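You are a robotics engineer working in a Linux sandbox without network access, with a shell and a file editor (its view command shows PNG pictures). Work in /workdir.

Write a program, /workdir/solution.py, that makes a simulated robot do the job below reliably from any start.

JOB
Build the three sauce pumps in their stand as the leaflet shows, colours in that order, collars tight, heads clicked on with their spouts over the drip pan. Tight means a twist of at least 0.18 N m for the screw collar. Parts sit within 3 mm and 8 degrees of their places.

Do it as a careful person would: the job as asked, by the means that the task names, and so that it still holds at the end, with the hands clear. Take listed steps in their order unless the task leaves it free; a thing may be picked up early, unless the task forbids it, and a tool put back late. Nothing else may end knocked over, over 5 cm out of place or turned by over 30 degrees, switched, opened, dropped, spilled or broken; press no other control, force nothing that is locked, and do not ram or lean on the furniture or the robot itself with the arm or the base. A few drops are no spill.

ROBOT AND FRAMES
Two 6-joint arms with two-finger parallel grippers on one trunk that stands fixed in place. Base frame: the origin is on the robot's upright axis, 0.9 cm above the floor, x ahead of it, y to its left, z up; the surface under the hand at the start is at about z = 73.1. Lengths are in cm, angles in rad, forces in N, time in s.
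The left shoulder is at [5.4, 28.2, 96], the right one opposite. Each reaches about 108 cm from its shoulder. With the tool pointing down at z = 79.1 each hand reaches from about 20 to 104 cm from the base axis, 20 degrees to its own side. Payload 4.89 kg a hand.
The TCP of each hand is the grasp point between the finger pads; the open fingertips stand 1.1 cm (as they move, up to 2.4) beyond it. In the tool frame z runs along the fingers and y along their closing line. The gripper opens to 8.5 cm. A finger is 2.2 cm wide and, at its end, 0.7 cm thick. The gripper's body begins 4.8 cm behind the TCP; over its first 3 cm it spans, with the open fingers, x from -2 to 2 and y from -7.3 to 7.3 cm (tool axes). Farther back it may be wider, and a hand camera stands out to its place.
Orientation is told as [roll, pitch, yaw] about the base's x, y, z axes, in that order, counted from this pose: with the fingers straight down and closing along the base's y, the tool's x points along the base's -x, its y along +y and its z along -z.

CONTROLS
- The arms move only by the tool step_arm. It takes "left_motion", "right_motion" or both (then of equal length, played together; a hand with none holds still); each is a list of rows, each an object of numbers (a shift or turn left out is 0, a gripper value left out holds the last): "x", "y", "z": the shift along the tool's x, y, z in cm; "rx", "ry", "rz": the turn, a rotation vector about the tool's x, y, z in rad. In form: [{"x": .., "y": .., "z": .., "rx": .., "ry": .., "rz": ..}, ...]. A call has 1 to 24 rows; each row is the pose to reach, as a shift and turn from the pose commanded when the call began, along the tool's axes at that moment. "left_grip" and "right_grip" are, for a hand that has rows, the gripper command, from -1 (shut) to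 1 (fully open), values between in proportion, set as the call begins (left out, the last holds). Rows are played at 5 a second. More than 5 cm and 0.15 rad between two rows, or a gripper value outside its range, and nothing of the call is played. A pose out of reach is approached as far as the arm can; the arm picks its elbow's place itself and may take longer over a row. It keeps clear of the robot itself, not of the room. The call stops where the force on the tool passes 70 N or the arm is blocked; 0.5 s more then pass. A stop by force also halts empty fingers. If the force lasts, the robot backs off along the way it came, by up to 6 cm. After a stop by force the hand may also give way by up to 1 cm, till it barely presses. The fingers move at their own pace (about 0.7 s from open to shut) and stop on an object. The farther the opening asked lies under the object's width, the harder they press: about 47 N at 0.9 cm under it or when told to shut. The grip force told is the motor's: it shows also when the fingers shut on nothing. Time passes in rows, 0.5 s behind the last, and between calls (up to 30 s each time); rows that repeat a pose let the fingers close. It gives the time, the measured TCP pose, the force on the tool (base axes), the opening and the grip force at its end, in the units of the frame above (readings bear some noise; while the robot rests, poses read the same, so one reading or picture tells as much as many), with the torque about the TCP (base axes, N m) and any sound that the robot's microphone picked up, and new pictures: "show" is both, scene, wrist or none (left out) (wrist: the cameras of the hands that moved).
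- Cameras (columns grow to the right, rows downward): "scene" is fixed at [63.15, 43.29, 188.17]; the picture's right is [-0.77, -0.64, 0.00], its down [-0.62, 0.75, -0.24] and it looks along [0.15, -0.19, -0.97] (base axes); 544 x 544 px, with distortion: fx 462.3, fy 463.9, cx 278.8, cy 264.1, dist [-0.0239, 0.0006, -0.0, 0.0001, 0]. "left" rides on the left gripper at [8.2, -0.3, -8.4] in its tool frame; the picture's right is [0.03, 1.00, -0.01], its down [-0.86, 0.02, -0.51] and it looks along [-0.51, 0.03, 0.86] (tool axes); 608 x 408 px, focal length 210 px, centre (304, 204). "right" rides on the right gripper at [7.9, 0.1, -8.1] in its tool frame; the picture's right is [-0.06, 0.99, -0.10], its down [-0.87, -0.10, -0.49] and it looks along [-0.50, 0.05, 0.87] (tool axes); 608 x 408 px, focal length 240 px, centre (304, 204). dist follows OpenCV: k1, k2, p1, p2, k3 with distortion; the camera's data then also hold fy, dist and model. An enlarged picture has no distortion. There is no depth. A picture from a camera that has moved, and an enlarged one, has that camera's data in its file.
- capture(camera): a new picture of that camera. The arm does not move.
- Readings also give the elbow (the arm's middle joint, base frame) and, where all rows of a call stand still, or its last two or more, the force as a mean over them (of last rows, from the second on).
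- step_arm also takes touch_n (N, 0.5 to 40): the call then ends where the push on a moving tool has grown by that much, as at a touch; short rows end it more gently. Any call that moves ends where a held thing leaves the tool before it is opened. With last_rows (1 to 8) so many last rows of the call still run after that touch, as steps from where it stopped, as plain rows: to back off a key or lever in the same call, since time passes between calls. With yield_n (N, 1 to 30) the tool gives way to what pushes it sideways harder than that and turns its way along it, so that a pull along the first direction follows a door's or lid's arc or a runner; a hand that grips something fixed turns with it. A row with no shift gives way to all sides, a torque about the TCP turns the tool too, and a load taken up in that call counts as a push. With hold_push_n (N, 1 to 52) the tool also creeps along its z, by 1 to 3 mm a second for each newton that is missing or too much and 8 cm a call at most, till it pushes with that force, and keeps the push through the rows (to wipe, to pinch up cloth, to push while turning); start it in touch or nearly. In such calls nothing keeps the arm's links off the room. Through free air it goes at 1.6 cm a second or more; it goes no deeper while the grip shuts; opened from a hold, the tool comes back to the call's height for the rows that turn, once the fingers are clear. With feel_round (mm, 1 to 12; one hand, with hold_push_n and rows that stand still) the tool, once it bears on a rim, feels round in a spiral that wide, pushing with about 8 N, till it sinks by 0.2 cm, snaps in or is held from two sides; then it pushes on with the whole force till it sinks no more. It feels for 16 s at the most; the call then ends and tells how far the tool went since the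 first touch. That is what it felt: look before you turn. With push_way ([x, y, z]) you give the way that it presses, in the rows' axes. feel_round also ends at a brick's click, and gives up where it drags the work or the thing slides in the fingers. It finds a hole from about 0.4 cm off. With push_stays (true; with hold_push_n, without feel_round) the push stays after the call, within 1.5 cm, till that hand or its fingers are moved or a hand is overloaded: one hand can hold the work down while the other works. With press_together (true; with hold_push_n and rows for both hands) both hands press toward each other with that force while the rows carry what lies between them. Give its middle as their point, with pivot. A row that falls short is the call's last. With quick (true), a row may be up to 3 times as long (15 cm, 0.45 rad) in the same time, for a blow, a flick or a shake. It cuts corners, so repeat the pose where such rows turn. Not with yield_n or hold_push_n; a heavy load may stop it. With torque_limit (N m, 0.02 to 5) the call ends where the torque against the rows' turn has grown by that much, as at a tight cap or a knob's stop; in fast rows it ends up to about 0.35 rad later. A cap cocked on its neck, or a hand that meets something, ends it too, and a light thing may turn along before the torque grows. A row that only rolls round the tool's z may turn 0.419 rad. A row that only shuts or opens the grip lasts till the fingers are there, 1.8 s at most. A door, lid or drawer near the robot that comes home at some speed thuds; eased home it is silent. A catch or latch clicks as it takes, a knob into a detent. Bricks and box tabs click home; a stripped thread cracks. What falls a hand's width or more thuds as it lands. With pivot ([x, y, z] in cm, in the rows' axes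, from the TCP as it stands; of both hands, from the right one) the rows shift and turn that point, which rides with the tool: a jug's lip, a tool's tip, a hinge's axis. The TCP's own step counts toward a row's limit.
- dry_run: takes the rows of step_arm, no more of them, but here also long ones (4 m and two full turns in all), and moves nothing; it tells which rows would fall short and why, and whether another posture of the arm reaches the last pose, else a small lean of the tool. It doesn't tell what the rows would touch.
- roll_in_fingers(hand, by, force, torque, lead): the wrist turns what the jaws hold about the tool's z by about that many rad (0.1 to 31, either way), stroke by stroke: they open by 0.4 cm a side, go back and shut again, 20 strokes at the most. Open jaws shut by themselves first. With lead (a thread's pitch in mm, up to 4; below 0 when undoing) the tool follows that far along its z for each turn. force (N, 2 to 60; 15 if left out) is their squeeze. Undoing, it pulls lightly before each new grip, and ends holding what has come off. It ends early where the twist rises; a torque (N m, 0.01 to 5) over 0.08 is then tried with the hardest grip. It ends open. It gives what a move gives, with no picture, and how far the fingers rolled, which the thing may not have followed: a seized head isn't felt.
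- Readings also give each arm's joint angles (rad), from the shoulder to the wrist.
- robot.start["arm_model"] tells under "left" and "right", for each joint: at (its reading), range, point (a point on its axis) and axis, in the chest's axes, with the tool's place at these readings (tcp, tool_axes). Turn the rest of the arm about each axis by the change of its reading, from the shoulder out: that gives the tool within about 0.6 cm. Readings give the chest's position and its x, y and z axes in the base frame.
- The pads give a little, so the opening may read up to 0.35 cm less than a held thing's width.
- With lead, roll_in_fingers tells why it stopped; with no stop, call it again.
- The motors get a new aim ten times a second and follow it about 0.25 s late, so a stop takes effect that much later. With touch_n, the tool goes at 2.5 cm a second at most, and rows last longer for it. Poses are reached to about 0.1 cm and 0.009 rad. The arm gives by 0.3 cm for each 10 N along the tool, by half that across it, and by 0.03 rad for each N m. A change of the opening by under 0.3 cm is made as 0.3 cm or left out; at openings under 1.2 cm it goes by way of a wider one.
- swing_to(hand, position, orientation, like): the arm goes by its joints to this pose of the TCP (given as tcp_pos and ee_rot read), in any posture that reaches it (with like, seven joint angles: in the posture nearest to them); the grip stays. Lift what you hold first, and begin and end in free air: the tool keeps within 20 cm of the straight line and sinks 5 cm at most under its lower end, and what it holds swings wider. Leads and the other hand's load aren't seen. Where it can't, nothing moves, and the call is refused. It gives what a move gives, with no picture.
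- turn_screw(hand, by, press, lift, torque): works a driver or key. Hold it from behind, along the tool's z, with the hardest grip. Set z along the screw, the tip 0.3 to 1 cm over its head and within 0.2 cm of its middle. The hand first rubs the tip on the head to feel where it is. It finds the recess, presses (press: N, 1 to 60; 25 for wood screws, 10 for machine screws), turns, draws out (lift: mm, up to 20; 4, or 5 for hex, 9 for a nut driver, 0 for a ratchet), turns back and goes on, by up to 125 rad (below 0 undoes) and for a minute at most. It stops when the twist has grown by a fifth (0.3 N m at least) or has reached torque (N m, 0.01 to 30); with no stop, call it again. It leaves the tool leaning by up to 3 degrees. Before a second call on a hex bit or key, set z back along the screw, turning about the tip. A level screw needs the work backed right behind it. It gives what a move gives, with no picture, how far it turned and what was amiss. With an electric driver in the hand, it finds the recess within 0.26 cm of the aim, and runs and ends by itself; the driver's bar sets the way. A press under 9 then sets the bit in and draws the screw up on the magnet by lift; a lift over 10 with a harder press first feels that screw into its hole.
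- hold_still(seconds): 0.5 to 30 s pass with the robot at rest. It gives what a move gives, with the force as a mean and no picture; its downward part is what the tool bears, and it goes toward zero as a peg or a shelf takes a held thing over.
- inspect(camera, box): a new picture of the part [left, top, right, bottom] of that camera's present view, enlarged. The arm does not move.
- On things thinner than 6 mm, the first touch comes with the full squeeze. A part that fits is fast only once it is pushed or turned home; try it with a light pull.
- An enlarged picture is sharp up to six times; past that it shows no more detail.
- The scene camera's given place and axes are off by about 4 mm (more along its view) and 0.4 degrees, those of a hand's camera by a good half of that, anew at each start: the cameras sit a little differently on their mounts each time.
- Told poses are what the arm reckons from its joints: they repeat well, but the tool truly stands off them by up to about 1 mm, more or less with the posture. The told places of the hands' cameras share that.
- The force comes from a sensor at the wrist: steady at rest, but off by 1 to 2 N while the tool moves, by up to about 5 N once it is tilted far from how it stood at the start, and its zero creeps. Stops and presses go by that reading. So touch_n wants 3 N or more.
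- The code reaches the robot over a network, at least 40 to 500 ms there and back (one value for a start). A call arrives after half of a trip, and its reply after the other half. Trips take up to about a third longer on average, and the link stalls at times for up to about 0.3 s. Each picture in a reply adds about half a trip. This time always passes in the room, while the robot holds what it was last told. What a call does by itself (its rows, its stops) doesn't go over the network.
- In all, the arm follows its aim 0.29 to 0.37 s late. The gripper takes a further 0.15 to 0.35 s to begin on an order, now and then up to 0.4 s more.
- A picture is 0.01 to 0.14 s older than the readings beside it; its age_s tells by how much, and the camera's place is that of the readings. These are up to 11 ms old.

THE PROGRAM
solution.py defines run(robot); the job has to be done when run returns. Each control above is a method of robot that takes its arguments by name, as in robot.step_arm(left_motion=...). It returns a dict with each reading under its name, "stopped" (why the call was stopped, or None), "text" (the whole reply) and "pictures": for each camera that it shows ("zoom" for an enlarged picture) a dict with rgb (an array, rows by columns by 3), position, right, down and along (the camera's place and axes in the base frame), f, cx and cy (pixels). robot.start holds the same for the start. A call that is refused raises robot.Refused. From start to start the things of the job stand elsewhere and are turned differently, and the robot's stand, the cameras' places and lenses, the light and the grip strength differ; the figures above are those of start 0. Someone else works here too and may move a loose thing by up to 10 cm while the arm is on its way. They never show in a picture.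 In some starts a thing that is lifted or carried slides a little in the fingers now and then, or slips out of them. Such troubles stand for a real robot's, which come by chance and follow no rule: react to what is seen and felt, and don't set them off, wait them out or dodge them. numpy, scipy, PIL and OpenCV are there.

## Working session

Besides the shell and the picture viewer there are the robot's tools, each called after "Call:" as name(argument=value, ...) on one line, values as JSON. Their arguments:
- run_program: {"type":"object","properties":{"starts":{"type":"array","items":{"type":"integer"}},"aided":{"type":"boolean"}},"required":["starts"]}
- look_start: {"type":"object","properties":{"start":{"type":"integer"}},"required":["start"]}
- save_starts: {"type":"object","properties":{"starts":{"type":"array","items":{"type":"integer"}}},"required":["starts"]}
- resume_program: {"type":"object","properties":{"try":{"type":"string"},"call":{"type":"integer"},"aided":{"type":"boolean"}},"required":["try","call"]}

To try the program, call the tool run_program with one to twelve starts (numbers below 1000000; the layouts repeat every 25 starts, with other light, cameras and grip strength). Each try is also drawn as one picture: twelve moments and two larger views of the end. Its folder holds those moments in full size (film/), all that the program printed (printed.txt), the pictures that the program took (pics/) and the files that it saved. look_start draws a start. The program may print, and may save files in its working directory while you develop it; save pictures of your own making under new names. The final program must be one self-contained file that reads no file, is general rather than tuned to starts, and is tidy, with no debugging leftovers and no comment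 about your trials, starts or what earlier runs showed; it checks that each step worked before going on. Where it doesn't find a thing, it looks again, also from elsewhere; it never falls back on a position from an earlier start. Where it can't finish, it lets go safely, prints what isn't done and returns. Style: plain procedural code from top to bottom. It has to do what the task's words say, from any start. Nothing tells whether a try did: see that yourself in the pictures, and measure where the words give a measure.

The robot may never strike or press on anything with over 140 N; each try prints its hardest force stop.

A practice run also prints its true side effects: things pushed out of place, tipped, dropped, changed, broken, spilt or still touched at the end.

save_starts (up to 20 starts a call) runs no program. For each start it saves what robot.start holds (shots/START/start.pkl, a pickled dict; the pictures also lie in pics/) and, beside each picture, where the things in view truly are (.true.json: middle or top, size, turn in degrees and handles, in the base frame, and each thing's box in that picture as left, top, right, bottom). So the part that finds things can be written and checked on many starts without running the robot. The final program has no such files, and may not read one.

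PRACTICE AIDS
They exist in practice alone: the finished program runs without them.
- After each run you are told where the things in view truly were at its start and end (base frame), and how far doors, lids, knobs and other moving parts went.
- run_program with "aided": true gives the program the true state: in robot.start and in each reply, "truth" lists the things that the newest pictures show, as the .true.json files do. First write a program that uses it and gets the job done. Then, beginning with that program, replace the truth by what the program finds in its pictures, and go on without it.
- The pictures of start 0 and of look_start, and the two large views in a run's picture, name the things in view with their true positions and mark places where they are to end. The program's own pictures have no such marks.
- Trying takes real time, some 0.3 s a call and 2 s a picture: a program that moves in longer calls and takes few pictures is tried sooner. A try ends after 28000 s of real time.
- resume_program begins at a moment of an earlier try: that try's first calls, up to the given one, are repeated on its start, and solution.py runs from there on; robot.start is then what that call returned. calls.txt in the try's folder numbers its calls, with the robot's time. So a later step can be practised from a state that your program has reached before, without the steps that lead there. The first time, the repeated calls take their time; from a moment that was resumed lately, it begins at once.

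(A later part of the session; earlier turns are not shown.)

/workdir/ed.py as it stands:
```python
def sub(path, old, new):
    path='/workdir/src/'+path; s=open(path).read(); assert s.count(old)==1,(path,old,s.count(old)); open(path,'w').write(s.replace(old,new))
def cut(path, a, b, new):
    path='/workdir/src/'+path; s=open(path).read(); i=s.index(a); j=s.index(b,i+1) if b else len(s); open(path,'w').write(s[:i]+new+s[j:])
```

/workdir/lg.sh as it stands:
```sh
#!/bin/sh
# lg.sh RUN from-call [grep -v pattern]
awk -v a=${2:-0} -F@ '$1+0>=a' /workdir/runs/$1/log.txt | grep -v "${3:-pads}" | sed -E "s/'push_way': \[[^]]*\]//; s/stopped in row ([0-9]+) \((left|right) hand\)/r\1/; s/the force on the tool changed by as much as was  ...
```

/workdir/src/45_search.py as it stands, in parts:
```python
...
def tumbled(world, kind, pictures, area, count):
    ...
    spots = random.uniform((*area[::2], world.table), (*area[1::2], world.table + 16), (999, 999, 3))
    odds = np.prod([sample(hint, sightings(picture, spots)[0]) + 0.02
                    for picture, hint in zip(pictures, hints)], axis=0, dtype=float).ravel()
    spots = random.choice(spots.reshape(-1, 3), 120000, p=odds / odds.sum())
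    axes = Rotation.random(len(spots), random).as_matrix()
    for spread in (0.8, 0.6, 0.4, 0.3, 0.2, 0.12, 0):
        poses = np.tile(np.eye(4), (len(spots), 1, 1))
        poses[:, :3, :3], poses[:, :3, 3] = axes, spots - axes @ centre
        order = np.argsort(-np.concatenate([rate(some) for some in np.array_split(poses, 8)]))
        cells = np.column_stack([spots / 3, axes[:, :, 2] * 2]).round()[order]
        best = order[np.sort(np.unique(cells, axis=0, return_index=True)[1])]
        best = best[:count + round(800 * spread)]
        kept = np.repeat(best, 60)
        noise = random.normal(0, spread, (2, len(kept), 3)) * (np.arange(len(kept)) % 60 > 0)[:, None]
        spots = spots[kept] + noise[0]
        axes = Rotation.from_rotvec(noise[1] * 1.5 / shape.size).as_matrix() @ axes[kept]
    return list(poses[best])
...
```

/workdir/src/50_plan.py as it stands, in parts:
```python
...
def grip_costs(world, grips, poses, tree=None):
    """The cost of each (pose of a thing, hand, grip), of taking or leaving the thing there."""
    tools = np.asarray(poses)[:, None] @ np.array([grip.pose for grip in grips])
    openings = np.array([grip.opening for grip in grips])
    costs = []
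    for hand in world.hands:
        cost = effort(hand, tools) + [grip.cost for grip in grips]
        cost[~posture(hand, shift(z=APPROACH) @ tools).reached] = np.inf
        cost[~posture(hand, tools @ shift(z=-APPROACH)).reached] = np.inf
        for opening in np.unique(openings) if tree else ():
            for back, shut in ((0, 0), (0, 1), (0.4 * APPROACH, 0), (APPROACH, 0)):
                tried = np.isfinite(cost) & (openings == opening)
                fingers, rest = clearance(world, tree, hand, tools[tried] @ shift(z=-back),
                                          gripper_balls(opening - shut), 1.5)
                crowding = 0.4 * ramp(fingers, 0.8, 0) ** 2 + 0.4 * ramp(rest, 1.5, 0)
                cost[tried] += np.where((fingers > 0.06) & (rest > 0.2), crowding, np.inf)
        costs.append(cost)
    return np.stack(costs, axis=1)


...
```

```bash
cd /workdir && python3 - <<'E'
from ed import *
sub('50_plan.py','''    tools = np.asarray(poses)[:, None] @ np.array([grip.pose for grip in grips])
''','''    if len(poses) > 1 and len(poses) * len(grips) > 12000:
        return np.concatenate([grip_costs(world, grips, half, tree) for half in np.array_split(poses, 2)])
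    tools = np.asarray(poses)[:, None] @ np.array([grip.pose for grip in grips])
''')
sub('45_search.py','np.array_split(poses, 8)','np.array_split(poses, 20)')
E
W=190 ./lg.sh 016_start10 140 "glimpses" | head -24; grep -B3 -A1 "70 N\|passed" runs/016_start10/log.txt | sed -E 's/ +/ /g' | cut -c1-260
```

```text
141@426 grasped w 5.75/5.74
143@429 DROP plateY 2/21 [87.6 -15.99 78.31] t0 y87 h4.5
144@431 PRINT dropped; trying again
146@435 FIND AGAIN plateY
153@452 fit plateY 0.82 d [0. 0. 0.] 0.0deg [81.57 -13.68 73.96] t90 y179 hue 0.80/0.72
160@480 fit plateY 0.86 d [0. 0. 0.] 0.0deg [81.61 -9.65 73.89] t90 y-1 hue 0.78/0.72
160@480 name up [0.01 1. -0.01]
160@480 found again plateY [81.58 -13.67 73.96] t90 y179
160@480 PLAN plateY 1s [81.58 -13.67 73.96] t90 y179 right w4.0 take [81.59 -11.66 76.2 ] t180 y179 leave [80. -22. 76.2] t180 y-150 VIA
162@489 fit plateY 0.87 d [0.11 -0. -0.09] 0.7deg [81.69 -13.67 73.88] t90 y179 hue 0.83/0.72
165@503 PRINT the fingers did not get the plate; trying again
167@508 FIND AGAIN plateY
174@525 fit plateY 0.84 d [0. 0. 0.] 0.0deg [81.62 -13.62 73.92] t90 y180 hue nan/0.72
181@548 fit plateY 0.85 d [0. 0. 0.] 0.0deg [81.65 -9.59 73.95] t90 y-1 hue nan/0.72
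181@548 name up [0.01 1. -0. ]
181@548 found again plateY [81.61 -13.61 73.96] t90 y179
181@548 PLAN plateY 2s [81.61 -13.61 73.96] t90 y179 right w4.0 take [81.63 -11.6 76.2 ] t180 y-1 leave [80. -22. 76.2] t180 y-150 VIA
184@565 fit plateY 0.92 d [-0. 0.01 -0.01] 0.0deg [81.6 -13.6 73.95] t90 y179 hue 0.77/0.72
187@575 PRINT the fingers did not get the plate; trying again
189@579 FIND AGAIN plateY
197@601 fit plateY 0.83 d [0. 0. 0.] 0.0deg [81.67 -13.59 73.96] t90 y180 hue nan/0.72
204@624 fit plateY 0.86 d [0. 0. 0.] 0.0deg [81.68 -9.59 73.94] t90 y-1 hue nan/0.72
204@624 name up [0.01 1. -0. ]
204@624 found again plateY [81.64 -13.61 73.96] t90 y179
269@837 found again plateY [ 81.99 -14.88 73.96] t90 y-180
269@837 PLAN plateY 2s [ 81.99 -14.88 73.96] t90 y-180 right w4.0 take [ 81.97 -12.87 76.2 ] t180 y0 leave [ 80. -22. 76.2] t180 y-150 VIA
272@858 fit plateY 0.92 d [ 0.03 0.01 -0.01] 0.0deg [ 82.02 -14.87 73.95] t90 y-180 hue 0.77/0.72
275@866 ~ {} [82.01, -12.82, 76.58] F [0.4, -2.1, 8.9] M [0.22, 0.26, 0.0] w 1.55 stops so far: 1, the hardest at 70 N | stopped in row 1 (right hand): the force on the tool passed its limit at 70 N (the readings are from after the stop); the commanded pose is
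275@866 PRINT the fingers did not get the plate; trying again
276@868 ~ {} [82.02, -12.81, 76.53] F [2.2, -0.4, 7.5] M [0.15, 0.23, 0.0] w 2.35 stops so far: 1, the hardest at 70 N
277@870 ~ {} [81.99, -12.84, 82.26] F [1.5, -1.0, 1.3] M [0.15, 0.21, 0.0] w 2.65 stops so far: 1, the hardest at 70 N
277@870 FIND AGAIN plateY
278@876 ~ {} [79.36, -12.95, 98.74] F [0.9, -1.4, 1.7] M [0.2, 0.14, 0.01] w 8.53 stops so far: 1, the hardest at 70 N
279@879 ~ {} [78.74, -13.02, 98.8] F [1.4, -1.6, 1.3] M [0.23, 0.23, 0.01] w 8.53 stops so far: 1, the hardest at 70 N
281@884 ~ {} [83.82, -15.6, 98.72] F [1.0, -2.0, 0.3] M [0.29, 0.15, 0.0] w 8.53 stops so far: 1, the hardest at 70 N
283@891 ~ {} [80.18, -10.39, 98.43] F [1.6, -1.0, 1.1] M [0.16, 0.25, -0.01] w 8.53 stops so far: 1, the hardest at 70 N
284@894 ~ {} [79.0, -8.8, 98.44] F [0.8, -1.3, 2.0] M [0.25, 0.16, -0.01] w 8.53 stops so far: 1, the hardest at 70 N
285@894 glimpses ['0.83']
285@894 fit plateY 0.83 d [0. 0. 0.] 0.0deg [ 81.97 -15.18 73.94] t90 y-180 hue 0.78/0.72
286@905 ~ {} [81.84, -13.38, 88.51] F [0.7, -1.2, 1.2] M [0.19, 0.12, 0.01] w 8.53 stops so far: 1, the hardest at 70 N
288@910 ~ {} [82.21, -13.16, 88.46] F [1.1, -1.6, 0.4] M [0.24, 0.15, 0.01] w 8.53 stops so far: 1, the hardest at 70 N
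290@917 ~ {} [81.95, -13.07, 89.83] F [1.2, -0.4, 1.9] M [0.1, 0.17, -0.01] w 8.53 stops so far: 1, the hardest at 70 N
291@920 ~ {} [81.89, -12.9, 88.48] F [2.0, -0.9, 2.2] M [0.17, 0.28, -0.03] w 8.53 stops so far: 1, the hardest at 70 N
292@920 glimpses ['0.85']
--
292@920 name up [-0.01 1. -0. ]
292@920 found again plateY [ 81.98 -15.16 73.96] t90 y-180
292@920 PLAN plateY 2s [ 81.98 -15.16 73.96] t90 y-180 right w4.0 take [ 81.97 -13.15 76.2 ] t180 y-180 leave [ 80. -22. 76.2] t180 y-150 VIA
293@943 ~ {} [81.97, -13.11, 82.17] F [1.4, -1.6, 1.4] M [0.24, 0.2, 0.0] w 8.53 stops so far: 1, the hardest at 70 N
294@943 fit plateY 0.81 d [ 0.02 0.01 -0. ] 0.0deg [ 82. -15.15 73.96] t90 y-180 hue 0.84/0.72
295@946 ~ {} [81.96, -13.11, 82.19] F [1.4, -1.6, 1.6] M [0.24, 0.2, -0.01] w 4.6 stops so far: 1, the hardest at 70 N
296@950 ~ {'touch_n': 6} [81.96, -13.18, 76.23] F [1.7, -0.5, 1.9] M [0.11, 0.24, -0.01] w 4.6 stops so far: 1, the hardest at 70 N
297@952 ~ {} [81.99, -13.14, 76.51] F [0.5, -0.4, 7.3] M [0.12, 0.24, -0.03] w 2.52 stops so far: 1, the hardest at 70 N
297@952 PRINT the fingers did not get the plate; trying again
298@955 ~ {} [81.99, -13.14, 76.54] F [1.5, -0.5, 0.9] M [0.1, 0.22, -0.01] w 3.52 stops so far: 1, the hardest at 70 N
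299@957 ~ {} [81.96, -13.14, 82.18] F [1.4, -0.9, 0.9] M [0.15, 0.22, -0.02] w 3.52 stops so far: 1, the hardest at 70 N
299@957 FIND AGAIN plateY
300@961 ~ {} [78.71, -13.39, 98.78] F [0.8, -0.3, 1.2] M [0.07, 0.16, 0.0] w 8.53 stops so far: 1, the hardest at 70 N
302@966 ~ {} [83.74, -15.88, 98.82] F [1.2, -0.9, 0.7] M [0.15, 0.18, 0.0] w 8.53 stops so far: 1, the hardest at 70 N
304@972 ~ {} [80.08, -10.63, 98.45] F [0.9, -1.1, 1.7] M [0.21, 0.15, -0.01] w 8.53 stops so far: 1, the hardest at 70 N
305@975 ~ {} [79.06, -9.14, 98.47] F [0.9, -0.7, 2.3] M [0.16, 0.2, -0.03] w 8.53 stops so far: 1, the hardest at 70 N
306@975 glimpses ['0.79']
306@975 fit plateY 0.79 d [0. 0. 0.] 0.0deg [ 82.04 -15.58 73.96] t90 y-180 hue 0.78/0.72
307@983 ~ {} [81.76, -13.67, 88.55] F [1.5, -0.3, 1.9] M [0.08, 0.22, 0.0] w 8.53 stops so far: 1, the hardest at 70 N
309@989 ~ {} [82.21, -13.68, 88.59] F [1.6, -1.4, 1.5] M [0.2, 0.24, 0.02] w 8.53 stops so far: 1, the hardest at 70 N
311@995 ~ {} [82.09, -13.42, 89.8] F [2.0, -1.2, 1.4] M [0.19, 0.28, -0.01] w 8.53 stops so far: 1, the hardest at 70 N
312@998 ~ {} [82.09, -13.3, 88.55] F [1.3, -0.9, 1.8] M [0.17, 0.16, -0.03] w 8.53 stops so far: 1, the hardest at 70 N
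313@998 glimpses ['0.82']
--
313@998 name up [-0.01 1. 0.01]
313@998 found again plateY [ 82.06 -15.59 73.96] t90 y-180
313@998 PLAN plateY 2s [ 82.06 -15.59 73.96] t90 y-180 right w4.0 take [ 82.05 -13.58 76.2 ] t180 y0 leave [ 80. -22. 76.2] t180 y-150 VIA
314@1024 ~ {} [82.08, -13.41, 89.85] F [1.2, -1.1, 1.5] M [0.19, 0.18, -0.02] w 8.53 stops so far: 1, the hardest at 70 N
315@1030 ~ {} [82.09, -13.59, 82.18] F [1.0, -0.9, 1.2] M [0.15, 0.15, 0.02] w 8.53 stops so far: 1, the hardest at 70 N
316@1030 fit plateY 0.87 d [-0.06 -0. -0.11] 0.2deg [ 82. -15.6 73.86] t90 y-180 hue 0.77/0.72
317@1033 ~ {} [82.08, -13.59, 82.2] F [1.0, -1.2, 1.6] M [0.19, 0.16, 0.02] w 4.65 stops so far: 1, the hardest at 70 N
318@1036 ~ {'touch_n': 6} [82.02, -13.59, 76.14] F [2.0, -1.1, 1.9] M [0.19, 0.29, 0.01] w 4.65 stops so far: 1, the hardest at 70 N
319@1039 ~ {} [82.04, -13.56, 76.51] F [0.8, 0.3, 7.8] M [0.04, 0.26, -0.01] w 2.52 stops so far: 1, the hardest at 70 N
319@1039 PRINT the fingers did not get the plate; trying again
320@1042 ~ {} [82.05, -13.56, 76.54] F [1.1, -0.6, 2.1] M [0.13, 0.19, -0.01] w 3.52 stops so far: 1, the hardest at 70 N
321@1044 ~ {} [81.97, -13.58, 82.22] F [0.9, -1.2, 1.4] M [0.18, 0.13, -0.02] w 3.52 stops so far: 1, the hardest at 70 N
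321@1044 FIND AGAIN plateY
322@1050 ~ {} [79.24, -13.82, 98.82] F [1.1, -1.0, 1.3] M [0.18, 0.15, 0.01] w 8.53 stops so far: 1, the hardest at 70 N
323@1052 ~ {} [78.7, -13.81, 98.75] F [1.3, -1.1, 1.9] M [0.18, 0.22, 0.02] w 8.53 stops so far: 1, the hardest at 70 N
325@1058 ~ {} [83.79, -16.33, 98.71] F [1.0, -1.0, 2.2] M [0.14, 0.14, 0.0] w 8.53 stops so far: 1, the hardest at 70 N
327@1065 ~ {} [80.05, -11.12, 98.39] F [0.9, -1.6, 2.3] M [0.29, 0.17, 0.0] w 8.53 stops so far: 1, the hardest at 70 N
328@1067 ~ {} [79.06, -9.62, 98.51] F [1.5, -0.9, 2.7] M [0.2, 0.26, -0.02] w 8.53 stops so far: 1, the hardest at 70 N
329@1067 glimpses ['0.80']
329@1067 fit plateY 0.80 d [0. 0. 0.] 0.0deg [ 82.13 -16.2 74. ] t90 y-180 hue 0.79/0.72
330@1074 ~ {} [81.95, -14.3, 88.54] F [0.9, -1.2, 2.2] M [0.21, 0.16, 0.0] w 8.53 stops so far: 1, the hardest at 70 N
332@1080 ~ {} [82.34, -14.32, 88.58] F [1.0, -1.9, 2.2] M [0.25, 0.15, 0.04] w 8.53 stops so far: 1, the hardest at 70 N
334@1086 ~ {} [82.21, -14.05, 89.85] F [1.2, -1.2, 1.7] M [0.2, 0.15, -0.01] w 8.53 stops so far: 1, the hardest at 70 N
335@1089 ~ {} [82.15, -13.98, 88.57] F [2.2, -0.7, 2.0] M [0.14, 0.28, -0.02] w 8.53 stops so far: 1, the hardest at 70 N
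336@1089 glimpses ['0.82']
--
336@1089 name up [-0. 1. 0.]
336@1089 found again plateY [ 82.16 -16.21 73.96] t90 y-180
336@1089 PLAN plateY 2s [ 82.16 -16.21 73.96] t90 y-180 right w4.0 take [ 81.39 -14.2 76.14] t138 y-180 leave [ 79.34 -22.38 76.14] t138 y-150 VIA
337@1105 ~ {} [77.33, -14.24, 80.57] F [0.2, -0.1, 4.0] M [0.01, 0.41, 0.01] w 8.53 stops so far: 1, the hardest at 70 N
338@1106 ~ {} [77.36, -14.24, 80.6] F [0.2, 0.1, 3.5] M [0.0, 0.35, 0.0] w 8.53 stops so far: 1, the hardest at 70 N
339@1106 fit plateY 0.64 d [ 0.1 -0. -0.01] 0.1deg [ 82.27 -16.21 73.96] t90 y-180 hue 0.79/0.72
339@1106 PRINT the plate is not where it was seen; trying again
340@1109 ~ {} [77.36, -14.24, 80.6] F [0.3, 0.0, 3.7] M [0.01, 0.37, 0.0] w 8.53 stops so far: 1, the hardest at 70 N
341@1111 ~ {} [73.39, -14.23, 85.07] F [0.6, -0.6, 3.2] M [0.07, 0.37, 0.03] w 8.53 stops so far: 1, the hardest at 70 N
341@1111 FIND AGAIN plateY
342@1114 ~ {} [78.87, -14.39, 98.75] F [0.8, -1.0, 1.9] M [0.17, 0.15, 0.01] w 8.53 stops so far: 1, the hardest at 70 N
344@1120 ~ {} [83.91, -16.96, 98.82] F [0.8, -1.4, 1.7] M [0.21, 0.1, 0.01] w 8.53 stops so far: 1, the hardest at 70 N
346@1126 ~ {} [80.2, -11.68, 98.4] F [1.4, -1.5, 2.4] M [0.26, 0.25, 0.0] w 8.53 stops so far: 1, the hardest at 70 N
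347@1128 ~ {} [79.26, -10.17, 98.5] F [1.4, -0.6, 2.2] M [0.15, 0.25, -0.03] w 8.53 stops so far: 1, the hardest at 70 N
348@1128 glimpses ['0.81']
348@1128 fit plateY 0.81 d [0. 0. 0.] 0.0deg [ 82.14 -16.21 73.92] t90 y-180 hue nan/0.72
349@1135 ~ {} [81.91, -14.28, 88.51] F [0.9, -0.4, 2.5] M [0.1, 0.17, 0.01] w 8.53 stops so far: 1, the hardest at 70 N
351@1141 ~ {} [82.33, -14.36, 88.52] F [1.2, -0.1, 2.2] M [0.01, 0.17, 0.05] w 8.53 stops so far: 1, the hardest at 70 N
353@1148 ~ {} [82.24, -14.06, 89.81] F [1.8, -0.9, 1.3] M [0.15, 0.25, 0.0] w 8.53 stops so far: 1, the hardest at 70 N
354@1151 ~ {} [82.18, -13.97, 88.53] F [1.7, -1.1, 2.0] M [0.19, 0.25, -0.02] w 8.53 stops so far: 1, the hardest at 70 N
355@1151 glimpses ['0.81']
--
355@1151 name up [-0. 1. 0.]
355@1151 found again plateY [ 82.15 -16.23 73.96] t90 y-180
355@1151 PLAN plateY 2s [ 82.15 -16.23 73.96] t90 y-180 right w4.0 take [ 81.38 -14.22 76.14] t138 y-180 leave [ 79.34 -22.38 76.14] t138 y-150 VIA
356@1164 ~ {} [77.38, -14.18, 80.66] F [0.0, -0.3, 3.7] M [0.04, 0.33, 0.04] w 8.53 stops so far: 1, the hardest at 70 N
357@1166 ~ {} [77.37, -14.19, 80.62] F [-0.6, -0.7, 4.0] M [0.06, 0.29, 0.07] w 8.53 stops so far: 1, the hardest at 70 N
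358@1166 fit plateY 0.66 d [ 0.14 0.05 -0. ] 0.0deg [ 82.29 -16.18 73.96] t90 y-180 hue 0.79/0.72
358@1166 PRINT the plate is not where it was seen; trying again
359@1168 ~ {} [77.37, -14.19, 80.61] F [-0.3, -0.7, 3.8] M [0.06, 0.3, 0.08] w 8.53 stops so far: 1, the hardest at 70 N
360@1170 ~ {} [73.32, -14.3, 85.06] F [-0.2, 0.5, 3.5] M [-0.05, 0.3, -0.06] w 8.53 stops so far: 1, the hardest at 70 N
360@1170 FIND AGAIN plateY
361@1173 ~ {} [78.97, -14.43, 98.77] F [1.2, -0.8, 1.3] M [0.13, 0.19, 0.04] w 8.53 stops so far: 1, the hardest at 70 N
363@1178 ~ {} [83.97, -16.94, 98.74] F [1.9, -1.4, 1.2] M [0.19, 0.28, 0.02] w 8.53 stops so far: 1, the hardest at 70 N
365@1185 ~ {} [80.25, -11.66, 98.42] F [1.1, -1.2, 2.1] M [0.23, 0.2, 0.02] w 8.53 stops so far: 1, the hardest at 70 N
366@1188 ~ {} [79.17, -10.19, 98.48] F [0.7, -1.1, 2.6] M [0.21, 0.17, 0.01] w 8.53 stops so far: 1, the hardest at 70 N
367@1188 glimpses ['0.82']
367@1188 fit plateY 0.82 d [0. 0. 0.] 0.0deg [ 82.13 -16.19 73.96] t90 y-180 hue 0.78/0.72
368@1203 ~ {} [81.91, -14.33, 88.52] F [1.1, -1.2, 2.2] M [0.21, 0.2, 0.02] w 8.53 stops so far: 1, the hardest at 70 N
370@1209 ~ {} [82.3, -14.33, 88.55] F [1.5, -1.4, 1.2] M [0.19, 0.22, 0.04] w 8.53 stops so far: 1, the hardest at 70 N
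372@1217 ~ {} [82.19, -14.03, 89.83] F [1.7, -1.3, 2.1] M [0.23, 0.23, 0.0] w 8.53 stops so far: 1, the hardest at 70 N
373@1221 ~ {} [82.19, -13.95, 88.56] F [2.0, -1.4, 2.2] M [0.24, 0.25, -0.01] w 8.53 stops so far: 1, the hardest at 70 N
374@1221 glimpses ['0.82']
--
374@1221 name up [-0. 1. 0.]
374@1221 found again plateY [ 82.15 -16.21 73.96] t90 y-180
374@1221 PLAN plateY 2s [ 82.15 -16.21 73.96] t90 y-180 right w4.0 take [ 81.38 -14.2 76.14] t138 y-180 leave [ 79.34 -22.38 76.14] t138 y-150 VIA
375@1250 ~ {} [77.39, -14.21, 80.63] F [-0.2, 0.1, 3.6] M [-0.02, 0.31, 0.0] w 8.53 stops so far: 1, the hardest at 70 N
376@1251 ~ {} [77.39, -14.23, 80.6] F [0.4, -0.1, 3.7] M [0.02, 0.39, 0.02] w 8.53 stops so far: 1, the hardest at 70 N
377@1251 fit plateY 0.65 d [ 0.1 0.01 -0. ] 0.2deg [ 82.26 -16.2 73.96] t90 y-180 hue 0.79/0.72
377@1251 PRINT the plate is not where it was seen; trying again
378@1254 ~ {} [77.39, -14.23, 80.6] F [0.5, 0.0, 3.6] M [0.0, 0.39, 0.02] w 8.53 stops so far: 1, the hardest at 70 N
379@1256 ~ {} [73.33, -14.27, 85.03] F [0.1, -0.5, 3.3] M [0.06, 0.3, 0.03] w 8.53 stops so far: 1, the hardest at 70 N
379@1256 FIND AGAIN plateY
380@1259 ~ {} [78.88, -14.31, 98.74] F [1.7, -1.4, 1.9] M [0.22, 0.28, 0.02] w 8.53 stops so far: 1, the hardest at 70 N
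382@1264 ~ {} [83.95, -16.95, 98.77] F [1.9, -0.6, 1.7] M [0.07, 0.26, 0.04] w 8.53 stops so far: 1, the hardest at 70 N
384@1270 ~ {} [80.3, -11.68, 98.46] F [1.2, -1.5, 1.8] M [0.3, 0.2, 0.02] w 8.53 stops so far: 1, the hardest at 70 N
385@1273 ~ {} [79.19, -10.23, 98.39] F [1.8, -0.4, 2.3] M [0.13, 0.29, -0.01] w 8.53 stops so far: 1, the hardest at 70 N
386@1273 glimpses ['0.80']
386@1273 fit plateY 0.80 d [0. 0. 0.] 0.0deg [ 82.14 -16.19 73.94] t90 y-180 hue nan/0.72
387@1283 ~ {} [81.88, -14.33, 88.51] F [1.7, -0.6, 1.7] M [0.14, 0.27, 0.01] w 8.53 stops so far: 1, the hardest at 70 N
389@1288 ~ {} [82.31, -14.3, 88.54] F [1.5, -1.3, 1.0] M [0.22, 0.22, 0.05] w 8.53 stops so far: 1, the hardest at 70 N
391@1295 ~ {} [82.23, -14.05, 89.86] F [2.1, -0.2, 1.6] M [0.09, 0.3, 0.02] w 8.53 stops so far: 1, the hardest at 70 N
392@1298 ~ {} [82.16, -13.95, 88.52] F [2.1, -1.6, 1.6] M [0.28, 0.29, -0.01] w 8.53 stops so far: 1, the hardest at 70 N
393@1298 glimpses ['0.85']
--
393@1298 name up [-0. 1. -0.]
393@1298 found again plateY [ 82.16 -16.21 73.96] t90 y-180
393@1298 PRINT a plate could not be put in
394@1312 ~ {} [47.94, -49.9, 110.01] F [2.7, -1.5, 1.3] M [0.27, 0.4, 0.01] w 8.53 stops so far: 1, the hardest at 70 N
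395@1313 ~ {} [47.95, -49.89, 110.01] F [2.5, -1.8, 1.6] M [0.32, 0.37, 0.01] w 8.53 stops so far: 1, the hardest at 70 N
395@1313 == checkpoint plate
395@1313 PLAN plateR 0s [ 95.93 -18.24 74.4 ] t0 y87 right w5.7 take [ 95.59 -18.22 79.06] t165 y177 leave [77.62 6.29 80.89] t165 y-180 
< truncated lines 169-717 >
..., -1.9, 1.5] M [0.31, 0.36, 0.08] w 8.47 stops so far: 1, the hardest at 70 N
871@2921 ~ {} [82.24, -14.08, 89.82] F [2.1, -2.2, 2.1] M [0.37, 0.29, 0.01] w 8.47 stops so far: 1, the hardest at 70 N
872@2925 ~ {} [82.18, -14.0, 88.56] F [2.5, -1.5, 1.9] M [0.28, 0.35, -0.01] w 8.47 stops so far: 1, the hardest at 70 N
873@2925 glimpses ['0.80']
--
873@2925 name up [-0. 1. 0.]
873@2925 found again plateY [ 82.15 -16.21 73.96] t90 y-180
873@2925 PLAN plateY 1s [ 82.15 -16.21 73.96] t90 y-180 right w4.0 take [ 81.38 -14.2 76.14] t138 y-180 leave [ 79.34 -22.38 76.14] t138 y-150 VIA
874@2934 ~ {} [77.34, -14.2, 80.61] F [0.2, -1.0, 3.4] M [0.13, 0.32, 0.11] w 8.47 stops so far: 1, the hardest at 70 N
875@2935 ~ {} [77.34, -14.2, 80.58] F [0.5, -1.0, 3.3] M [0.13, 0.35, 0.11] w 8.47 stops so far: 1, the hardest at 70 N
876@2935 fit plateY 0.60 d [ 0.11 0.03 -0. ] 0.2deg [ 82.26 -16.18 73.96] t90 y-180 hue 0.79/0.72
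876@2935 PRINT the plate is not where it was seen; trying again
877@2937 ~ {} [77.34, -14.2, 80.58] F [0.9, -1.1, 3.1] M [0.13, 0.38, 0.12] w 8.47 stops so far: 1, the hardest at 70 N
878@2939 ~ {} [73.34, -14.22, 85.09] F [0.7, -1.3, 3.3] M [0.16, 0.39, 0.12] w 8.47 stops so far: 1, the hardest at 70 N
878@2939 FIND AGAIN plateY
879@2942 ~ {} [78.89, -14.37, 98.77] F [1.5, -1.8, 1.5] M [0.29, 0.24, 0.04] w 8.47 stops so far: 1, the hardest at 70 N
881@2947 ~ {} [83.9, -16.92, 98.8] F [1.9, -2.0, 1.9] M [0.32, 0.28, 0.04] w 8.47 stops so far: 1, the hardest at 70 N
883@2953 ~ {} [80.3, -11.7, 98.41] F [1.7, -1.7, 2.2] M [0.33, 0.25, 0.02] w 8.47 stops so far: 1, the hardest at 70 N
884@2956 ~ {} [79.18, -10.19, 98.4] F [1.7, -2.6, 2.2] M [0.46, 0.29, 0.04] w 8.47 stops so far: 1, the hardest at 70 N
885@2956 glimpses ['0.82']
885@2956 fit plateY 0.82 d [0. 0. 0.] 0.0deg [ 82.13 -16.21 73.98] t90 y-180 hue 0.79/0.72
886@2964 ~ {} [81.88, -14.34, 88.58] F [1.2, -2.4, 1.9] M [0.42, 0.19, 0.04] w 8.47 stops so far: 1, the hardest at 70 N
888@2969 ~ {} [82.24, -14.31, 88.55] F [1.7, -2.4, 2.0] M [0.37, 0.25, 0.07] w 8.47 stops so far: 1, the hardest at 70 N
890@2975 ~ {} [82.26, -14.06, 89.87] F [2.4, -1.5, 2.1] M [0.27, 0.33, 0.01] w 8.47 stops so far: 1, the hardest at 70 N
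891@2978 ~ {} [82.21, -13.95, 88.57] F [2.1, -1.0, 2.3] M [0.22, 0.28, 0.0] w 8.47 stops so far: 1, the hardest at 70 N
892@2978 glimpses ['0.82']
--
892@2978 name up [-0. 1. -0.]
892@2978 found again plateY [ 82.13 -16.2 73.96] t90 y-180
892@2978 PLAN plateY 2s [ 82.13 -16.2 73.96] t90 y-180 right w4.0 take [ 81.36 -14.19 76.14] t138 y-180 leave [ 79.34 -22.38 76.14] t138 y-150 VIA
893@2989 ~ {} [77.35, -14.25, 80.65] F [-0.1, -0.8, 3.4] M [0.12, 0.32, 0.11] w 8.47 stops so far: 1, the hardest at 70 N
894@2990 ~ {} [77.34, -14.26, 80.62] F [0.0, -0.8, 3.8] M [0.12, 0.35, 0.1] w 8.47 stops so far: 1, the hardest at 70 N
895@2990 fit plateY 0.61 d [ 0.13 0.01 -0. ] 0.1deg [ 82.26 -16.19 73.96] t90 y-180 hue 0.79/0.72
895@2990 PRINT the plate is not where it was seen; trying again
896@2992 ~ {} [77.34, -14.26, 80.62] F [0.4, -1.1, 3.8] M [0.15, 0.4, 0.13] w 8.47 stops so far: 1, the hardest at 70 N
897@2994 ~ {} [73.32, -14.25, 85.0] F [0.7, -0.9, 3.3] M [0.13, 0.37, 0.11] w 8.47 stops so far: 1, the hardest at 70 N
897@2994 FIND AGAIN plateY
898@2997 ~ {} [78.82, -14.31, 98.77] F [1.2, -1.5, 1.8] M [0.26, 0.21, 0.05] w 8.47 stops so far: 1, the hardest at 70 N
900@3002 ~ {} [83.91, -16.88, 98.82] F [1.0, -2.2, 1.0] M [0.35, 0.14, 0.03] w 8.47 stops so far: 1, the hardest at 70 N
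902@3008 ~ {} [80.15, -11.64, 98.49] F [2.6, -1.8, 2.9] M [0.33, 0.41, 0.01] w 8.47 stops so far: 1, the hardest at 70 N
903@3011 ~ {} [79.17, -10.14, 98.43] F [1.4, -1.4, 2.2] M [0.29, 0.26, 0.02] w 8.47 stops so far: 1, the hardest at 70 N
904@3011 glimpses ['0.80']
904@3011 fit plateY 0.80 d [0. 0. 0.] 0.0deg [ 82.13 -12.19 73.93] t90 y0 hue nan/0.72
905@3017 ~ {} [81.85, -14.33, 88.5] F [1.9, -1.7, 2.1] M [0.28, 0.31, 0.01] w 8.47 stops so far: 1, the hardest at 70 N
907@3022 ~ {} [82.31, -14.36, 88.56] F [1.4, -2.5, 1.5] M [0.38, 0.2, 0.07] w 8.47 stops so far: 1, the hardest at 70 N
909@3029 ~ {} [82.26, -14.07, 89.85] F [1.7, -2.1, 1.7] M [0.35, 0.23, 0.0] w 8.47 stops so far: 1, the hardest at 70 N
910@3032 ~ {} [82.15, -13.93, 88.55] F [1.8, -1.8, 1.4] M [0.32, 0.27, -0.01] w 8.47 stops so far: 1, the hardest at 70 N
911@3032 glimpses ['0.84']
--
911@3032 name up [-0.01 1. -0. ]
911@3032 found again plateY [ 82.13 -16.2 73.96] t90 y-180
911@3032 PLAN plateY 2s [ 82.13 -16.2 73.96] t90 y-180 right w4.0 take [ 81.36 -14.19 76.14] t138 y-180 leave [ 79.34 -22.38 76.14] t138 y-150 VIA
912@3045 ~ {} [77.33, -14.24, 80.64] F [1.0, -1.3, 4.2] M [0.16, 0.49, 0.16] w 8.47 stops so far: 1, the hardest at 70 N
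913@3046 ~ {} [77.4, -14.19, 80.6] F [0.1, -0.8, 3.6] M [0.09, 0.35, 0.1] w 8.47 stops so far: 1, the hardest at 70 N
914@3046 fit plateY 0.60 d [ 0.16 0.03 -0. ] 0.1deg [ 82.3 -16.17 73.96] t90 y-180 hue 0.79/0.72
914@3046 PRINT the plate is not where it was seen; trying again
915@3048 ~ {} [77.4, -14.19, 80.6] F [0.2, -0.4, 3.7] M [0.05, 0.37, 0.06] w 8.47 stops so far: 1, the hardest at 70 N
916@3050 ~ {} [73.38, -14.23, 85.03] F [0.7, -1.2, 3.1] M [0.16, 0.37, 0.12] w 8.47 stops so far: 1, the hardest at 70 N
916@3050 FIND AGAIN plateY
917@3053 ~ {} [78.86, -14.36, 98.79] F [1.1, -2.1, 1.6] M [0.33, 0.19, 0.05] w 8.47 stops so far: 1, the hardest at 70 N
919@3058 ~ {} [83.9, -16.93, 98.77] F [0.9, -2.4, 1.2] M [0.36, 0.11, 0.02] w 8.47 stops so far: 1, the hardest at 70 N
921@3064 ~ {} [80.21, -11.66, 98.47] F [2.3, -1.9, 1.6] M [0.34, 0.36, 0.01] w 8.47 stops so far: 1, the hardest at 70 N
922@3067 ~ {} [79.19, -10.13, 98.47] F [2.0, -2.1, 2.8] M [0.42, 0.34, 0.01] w 8.47 stops so far: 1, the hardest at 70 N
923@3067 glimpses ['0.83']
923@3067 fit plateY 0.83 d [0. 0. 0.] 0.0deg [ 82.16 -16.21 73.92] t90 y-180 hue nan/0.72
924@3073 ~ {} [81.97, -14.29, 88.46] F [1.1, -1.8, 1.5] M [0.31, 0.19, 0.05] w 8.47 stops so far: 1, the hardest at 70 N
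926@3078 ~ {} [82.33, -14.33, 88.48] F [1.4, -2.7, 1.3] M [0.42, 0.21, 0.04] w 8.47 stops so far: 1, the hardest at 70 N
928@3084 ~ {} [82.24, -14.09, 89.84] F [1.8, -1.8, 0.8] M [0.3, 0.26, 0.01] w 8.47 stops so far: 1, the hardest at 70 N
929@3088 ~ {} [82.13, -13.98, 88.53] F [1.9, -2.2, 1.4] M [0.36, 0.25, 0.0] w 8.47 stops so far: 1, the hardest at 70 N
930@3088 glimpses ['0.79']
--
930@3088 name up [-0.01 1. -0.01]
930@3088 found again plateY [ 82.13 -16.2 73.96] t90 y-180
930@3088 PLAN plateY 2s [ 82.13 -16.2 73.96] t90 y-180 right w4.0 take [ 81.36 -14.19 76.14] t138 y-180 leave [ 79.34 -22.38 76.14] t138 y-150 VIA
931@3097 ~ {} [77.33, -14.2, 80.63] F [0.1, -1.7, 3.2] M [0.2, 0.32, 0.2] w 8.47 stops so far: 1, the hardest at 70 N
932@3099 ~ {} [77.32, -14.21, 80.6] F [0.3, -1.8, 3.4] M [0.2, 0.35, 0.2] w 8.47 stops so far: 1, the hardest at 70 N
933@3099 fit plateY 0.62 d [ 0.12 0.01 -0.01] 0.1deg [ 82.25 -16.19 73.96] t90 y-180 hue 0.79/0.72
933@3099 PRINT the plate is not where it was seen; trying again
934@3101 ~ {} [77.31, -14.21, 80.59] F [0.3, -1.7, 3.4] M [0.2, 0.35, 0.2] w 8.47 stops so far: 1, the hardest at 70 N
935@3103 ~ {} [73.36, -14.23, 85.06] F [0.5, -1.3, 2.7] M [0.16, 0.31, 0.12] w 8.47 stops so far: 1, the hardest at 70 N
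935@3103 FIND AGAIN plateY
936@3106 ~ {} [78.92, -14.38, 98.76] F [1.9, -2.3, 1.9] M [0.36, 0.31, 0.06] w 8.47 stops so far: 1, the hardest at 70 N
938@3111 ~ {} [83.95, -16.87, 98.8] F [1.8, -2.9, 1.6] M [0.44, 0.26, 0.03] w 8.47 stops so far: 1, the hardest at 70 N
940@3117 ~ {} [80.18, -11.73, 98.49] F [1.1, -2.8, 2.5] M [0.47, 0.21, 0.04] w 8.47 stops so far: 1, the hardest at 70 N
941@3120 ~ {} [79.24, -10.22, 98.44] F [1.4, -1.7, 2.2] M [0.33, 0.25, 0.03] w 8.47 stops so far: 1, the hardest at 70 N
942@3120 glimpses ['0.81']
942@3120 fit plateY 0.81 d [0. 0. 0.] 0.0deg [ 82.17 -16.19 73.98] t90 y-180 hue 0.78/0.72
943@3127 ~ {} [81.95, -14.28, 88.54] F [2.1, -2.2, 1.9] M [0.36, 0.34, 0.04] w 8.47 stops so far: 1, the hardest at 70 N
945@3132 ~ {} [82.32, -14.32, 88.53] F [1.2, -3.1, 1.0] M [0.48, 0.18, 0.04] w 8.47 stops so far: 1, the hardest at 70 N
947@3139 ~ {} [82.25, -13.99, 89.84] F [1.1, -2.5, 2.1] M [0.44, 0.15, 0.0] w 8.47 stops so far: 1, the hardest at 70 N
948@3142 ~ {} [82.18, -13.91, 88.54] F [2.3, -1.2, 1.7] M [0.23, 0.31, 0.0] w 8.47 stops so far: 1, the hardest at 70 N
949@3142 glimpses ['0.81']
--
949@3142 name up [-0. 1. 0.01]
949@3142 found again plateY [ 82.14 -16.2 73.96] t90 y-180
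949@3142 PLAN plateY 2s [ 82.14 -16.2 73.96] t90 y-180 right w4.0 take [ 81.37 -14.19 76.14] t138 y-180 leave [ 79.34 -22.38 76.14] t138 y-150 VIA
950@3152 ~ {} [77.33, -14.23, 80.63] F [-0.4, -1.2, 3.6] M [0.16, 0.3, 0.15] w 8.47 stops so far: 1, the hardest at 70 N
951@3153 ~ {} [77.34, -14.24, 80.62] F [-0.5, -1.1, 3.1] M [0.15, 0.24, 0.13] w 8.47 stops so far: 1, the hardest at 70 N
952@3153 fit plateY 0.62 d [ 0.16 0.01 -0. ] 0.1deg [ 82.3 -16.18 73.96] t90 y-180 hue 0.79/0.72
952@3153 PRINT the plate is not where it was seen; trying again
953@3155 ~ {} [77.33, -14.24, 80.62] F [-0.5, -1.1, 3.4] M [0.15, 0.25, 0.13] w 8.47 stops so far: 1, the hardest at 70 N
954@3157 ~ {} [73.32, -14.26, 85.0] F [0.5, -1.9, 2.9] M [0.23, 0.3, 0.19] w 8.47 stops so far: 1, the hardest at 70 N
954@3157 FIND AGAIN plateY
955@3160 ~ {} [78.8, -14.32, 98.71] F [1.3, -1.9, 2.3] M [0.3, 0.22, 0.06] w 8.47 stops so far: 1, the hardest at 70 N
957@3165 ~ {} [83.94, -16.94, 98.84] F [1.2, -2.2, 1.1] M [0.33, 0.18, 0.03] w 8.47 stops so far: 1, the hardest at 70 N
959@3171 ~ {} [80.27, -11.7, 98.5] F [1.4, -2.2, 2.3] M [0.38, 0.24, 0.03] w 8.47 stops so far: 1, the hardest at 70 N
960@3174 ~ {} [79.22, -10.2, 98.51] F [1.7, -2.5, 2.4] M [0.44, 0.28, 0.04] w 8.47 stops so far: 1, the hardest at 70 N
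961@3174 glimpses ['0.81']
961@3174 fit plateY 0.81 d [0. 0. 0.] 0.0deg [ 82.12 -16.21 73.96] t90 y-180 hue nan/0.72
962@3180 ~ {} [81.9, -14.29, 88.54] F [1.8, -1.7, 2.5] M [0.29, 0.28, 0.04] w 8.47 stops so far: 1, the hardest at 70 N
964@3185 ~ {} [82.32, -14.38, 88.58] F [2.0, -2.5, 1.2] M [0.39, 0.3, 0.06] w 8.47 stops so far: 1, the hardest at 70 N
966@3191 ~ {} [82.19, -14.06, 89.85] F [2.2, -2.6, 1.2] M [0.43, 0.32, 0.0] w 8.47 stops so far: 1, the hardest at 70 N
967@3194 ~ {} [82.14, -13.96, 88.53] F [1.9, -2.0, 1.9] M [0.34, 0.27, -0.01] w 8.47 stops so far: 1, the hardest at 70 N
968@3194 glimpses ['0.85']
--
968@3194 name up [-0. 1. -0.]
968@3194 found again plateY [ 82.14 -16.19 73.96] t90 y-180
968@3194 PLAN plateY 1s [ 82.14 -16.19 73.96] t90 y-180 right w4.0 take [ 81.37 -14.18 76.14] t138 y-180 leave [ 79.34 -22.38 76.14] t138 y-150 VIA
969@3204 ~ {} [77.37, -14.19, 80.65] F [-0.4, -1.0, 3.2] M [0.13, 0.24, 0.13] w 8.47 stops so far: 1, the hardest at 70 N
970@3205 ~ {} [77.37, -14.2, 80.61] F [0.1, -1.0, 3.1] M [0.11, 0.28, 0.13] w 8.47 stops so far: 1, the hardest at 70 N
971@3205 fit plateY 0.62 d [ 0.15 0.01 -0. ] 0.0deg [ 82.29 -16.18 73.96] t90 y-180 hue 0.79/0.72
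971@3205 PRINT the plate is not where it was seen; trying again
972@3207 ~ {} [77.37, -14.2, 80.61] F [-0.1, -1.2, 3.0] M [0.14, 0.24, 0.15] w 8.47 stops so far: 1, the hardest at 70 N
973@3209 ~ {} [73.31, -14.28, 85.03] F [0.2, -0.8, 3.1] M [0.11, 0.29, 0.09] w 8.47 stops so far: 1, the hardest at 70 N
973@3209 FIND AGAIN plateY
974@3212 ~ {} [78.94, -14.34, 98.77] F [0.7, -2.7, 1.6] M [0.41, 0.13, 0.07] w 8.47 stops so far: 1, the hardest at 70 N
976@3217 ~ {} [83.9, -16.84, 98.76] F [2.0, -2.4, 0.9] M [0.37, 0.27, 0.05] w 8.47 stops so far: 1, the hardest at 70 N
978@3223 ~ {} [80.27, -11.65, 98.44] F [0.9, -2.8, 2.2] M [0.48, 0.18, 0.04] w 8.47 stops so far: 1, the hardest at 70 N
979@3225 ~ {} [79.12, -10.1, 98.46] F [2.3, -1.2, 2.4] M [0.27, 0.37, -0.01] w 8.47 stops so far: 1, the hardest at 70 N
980@3225 glimpses ['0.82']
980@3225 fit plateY 0.82 d [0. 0. 0.] 0.0deg [ 82.11 -16.18 73.95] t90 y-180 hue nan/0.72
981@3232 ~ {} [81.87, -14.26, 88.54] F [2.6, -1.9, 2.0] M [0.33, 0.38, 0.04] w 8.47 stops so far: 1, the hardest at 70 N
983@3237 ~ {} [82.3, -14.35, 88.52] F [1.1, -2.6, 1.4] M [0.39, 0.16, 0.05] w 8.47 stops so far: 1, the hardest at 70 N
985@3243 ~ {} [82.16, -14.07, 89.83] F [1.0, -2.8, 1.5] M [0.44, 0.12, -0.01] w 8.47 stops so far: 1, the hardest at 70 N
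986@3247 ~ {} [82.14, -13.92, 88.55] F [1.8, -1.7, 1.5] M [0.31, 0.24, 0.0] w 8.47 stops so far: 1, the hardest at 70 N
987@3247 glimpses ['0.82']
--
987@3247 name up [-0.01 1. -0. ]
987@3247 found again plateY [ 82.14 -16.19 73.96] t90 y-180
987@3247 PLAN plateY 2s [ 82.14 -16.19 73.96] t90 y-180 right w4.0 take [ 81.36 -14.18 76.14] t138 y-180 leave [ 79.34 -22.38 76.14] t138 y-150 VIA
988@3256 ~ {} [77.35, -14.22, 80.61] F [1.1, -2.3, 3.2] M [0.29, 0.41, 0.24] w 8.47 stops so far: 1, the hardest at 70 N
989@3257 ~ {} [77.35, -14.23, 80.61] F [1.1, -1.8, 3.3] M [0.24, 0.4, 0.2] w 8.47 stops so far: 1, the hardest at 70 N
990@3257 fit plateY 0.62 d [ 0.09 -0.02 -0.01] 0.1deg [ 82.22 -16.21 73.96] t90 y-180 hue 0.79/0.72
990@3257 PRINT the plate is not where it was seen; trying again
991@3259 ~ {} [77.35, -14.23, 80.6] F [1.1, -2.1, 2.9] M [0.26, 0.37, 0.22] w 8.47 stops so far: 1, the hardest at 70 N
992@3261 ~ {} [73.36, -14.26, 85.03] F [1.5, -2.1, 2.8] M [0.25, 0.39, 0.21] w 8.47 stops so far: 1, the hardest at 70 N
992@3261 FIND AGAIN plateY
993@3264 ~ {} [78.79, -14.32, 98.78] F [2.5, -1.3, 2.0] M [0.24, 0.38, 0.04] w 8.47 stops so far: 1, the hardest at 70 N
995@3269 ~ {} [83.94, -16.91, 98.83] F [2.1, -2.6, 2.3] M [0.39, 0.28, 0.06] w 8.47 stops so far: 1, the hardest at 70 N
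997@3276 ~ {} [80.21, -11.67, 98.42] F [2.2, -2.9, 2.1] M [0.47, 0.33, 0.03] w 8.47 stops so far: 1, the hardest at 70 N
998@3278 ~ {} [79.21, -10.15, 98.46] F [1.5, -2.1, 2.4] M [0.39, 0.26, 0.03] w 8.47 stops so far: 1, the hardest at 70 N
999@3278 glimpses ['0.79']
999@3278 fit plateY 0.79 d [0. 0. 0.] 0.0deg [ 82.11 -16.19 73.95] t90 y180 hue nan/0.72
1000@3284 ~ {} [81.93, -14.26, 88.56] F [2.2, -2.6, 2.3] M [0.43, 0.34, 0.05] w 8.47 stops so far: 1, the hardest at 70 N
1002@3289 ~ {} [82.26, -14.31, 88.54] F [1.3, -1.9, 1.2] M [0.3, 0.17, 0.06] w 8.47 stops so far: 1, the hardest at 70 N
1004@3296 ~ {} [82.21, -14.02, 89.78] F [1.3, -2.4, 1.9] M [0.39, 0.19, 0.02] w 8.47 stops so far: 1, the hardest at 70 N
1005@3299 ~ {} [82.15, -13.95, 88.58] F [2.0, -2.3, 2.0] M [0.39, 0.25, 0.01] w 8.47 stops so far: 1, the hardest at 70 N
1006@3299 glimpses ['0.81']
--
1006@3299 name up [-0. 1. 0.]
1006@3299 found again plateY [ 82.15 -16.21 73.96] t90 y-180
1006@3299 PRINT a plate could not be put in
1007@3306 ~ {} [47.94, -49.97, 110.03] F [1.8, -2.6, 1.6] M [0.43, 0.27, 0.03] w 8.47 stops so far: 1, the hardest at 70 N
1007@3306 PRINT Not done: the step with the plate; the step with the pan; the step with the bottle; the step with the barrel; the step with the plunger; the step with the collar; the step with the head; the last check; clearing the hands
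```

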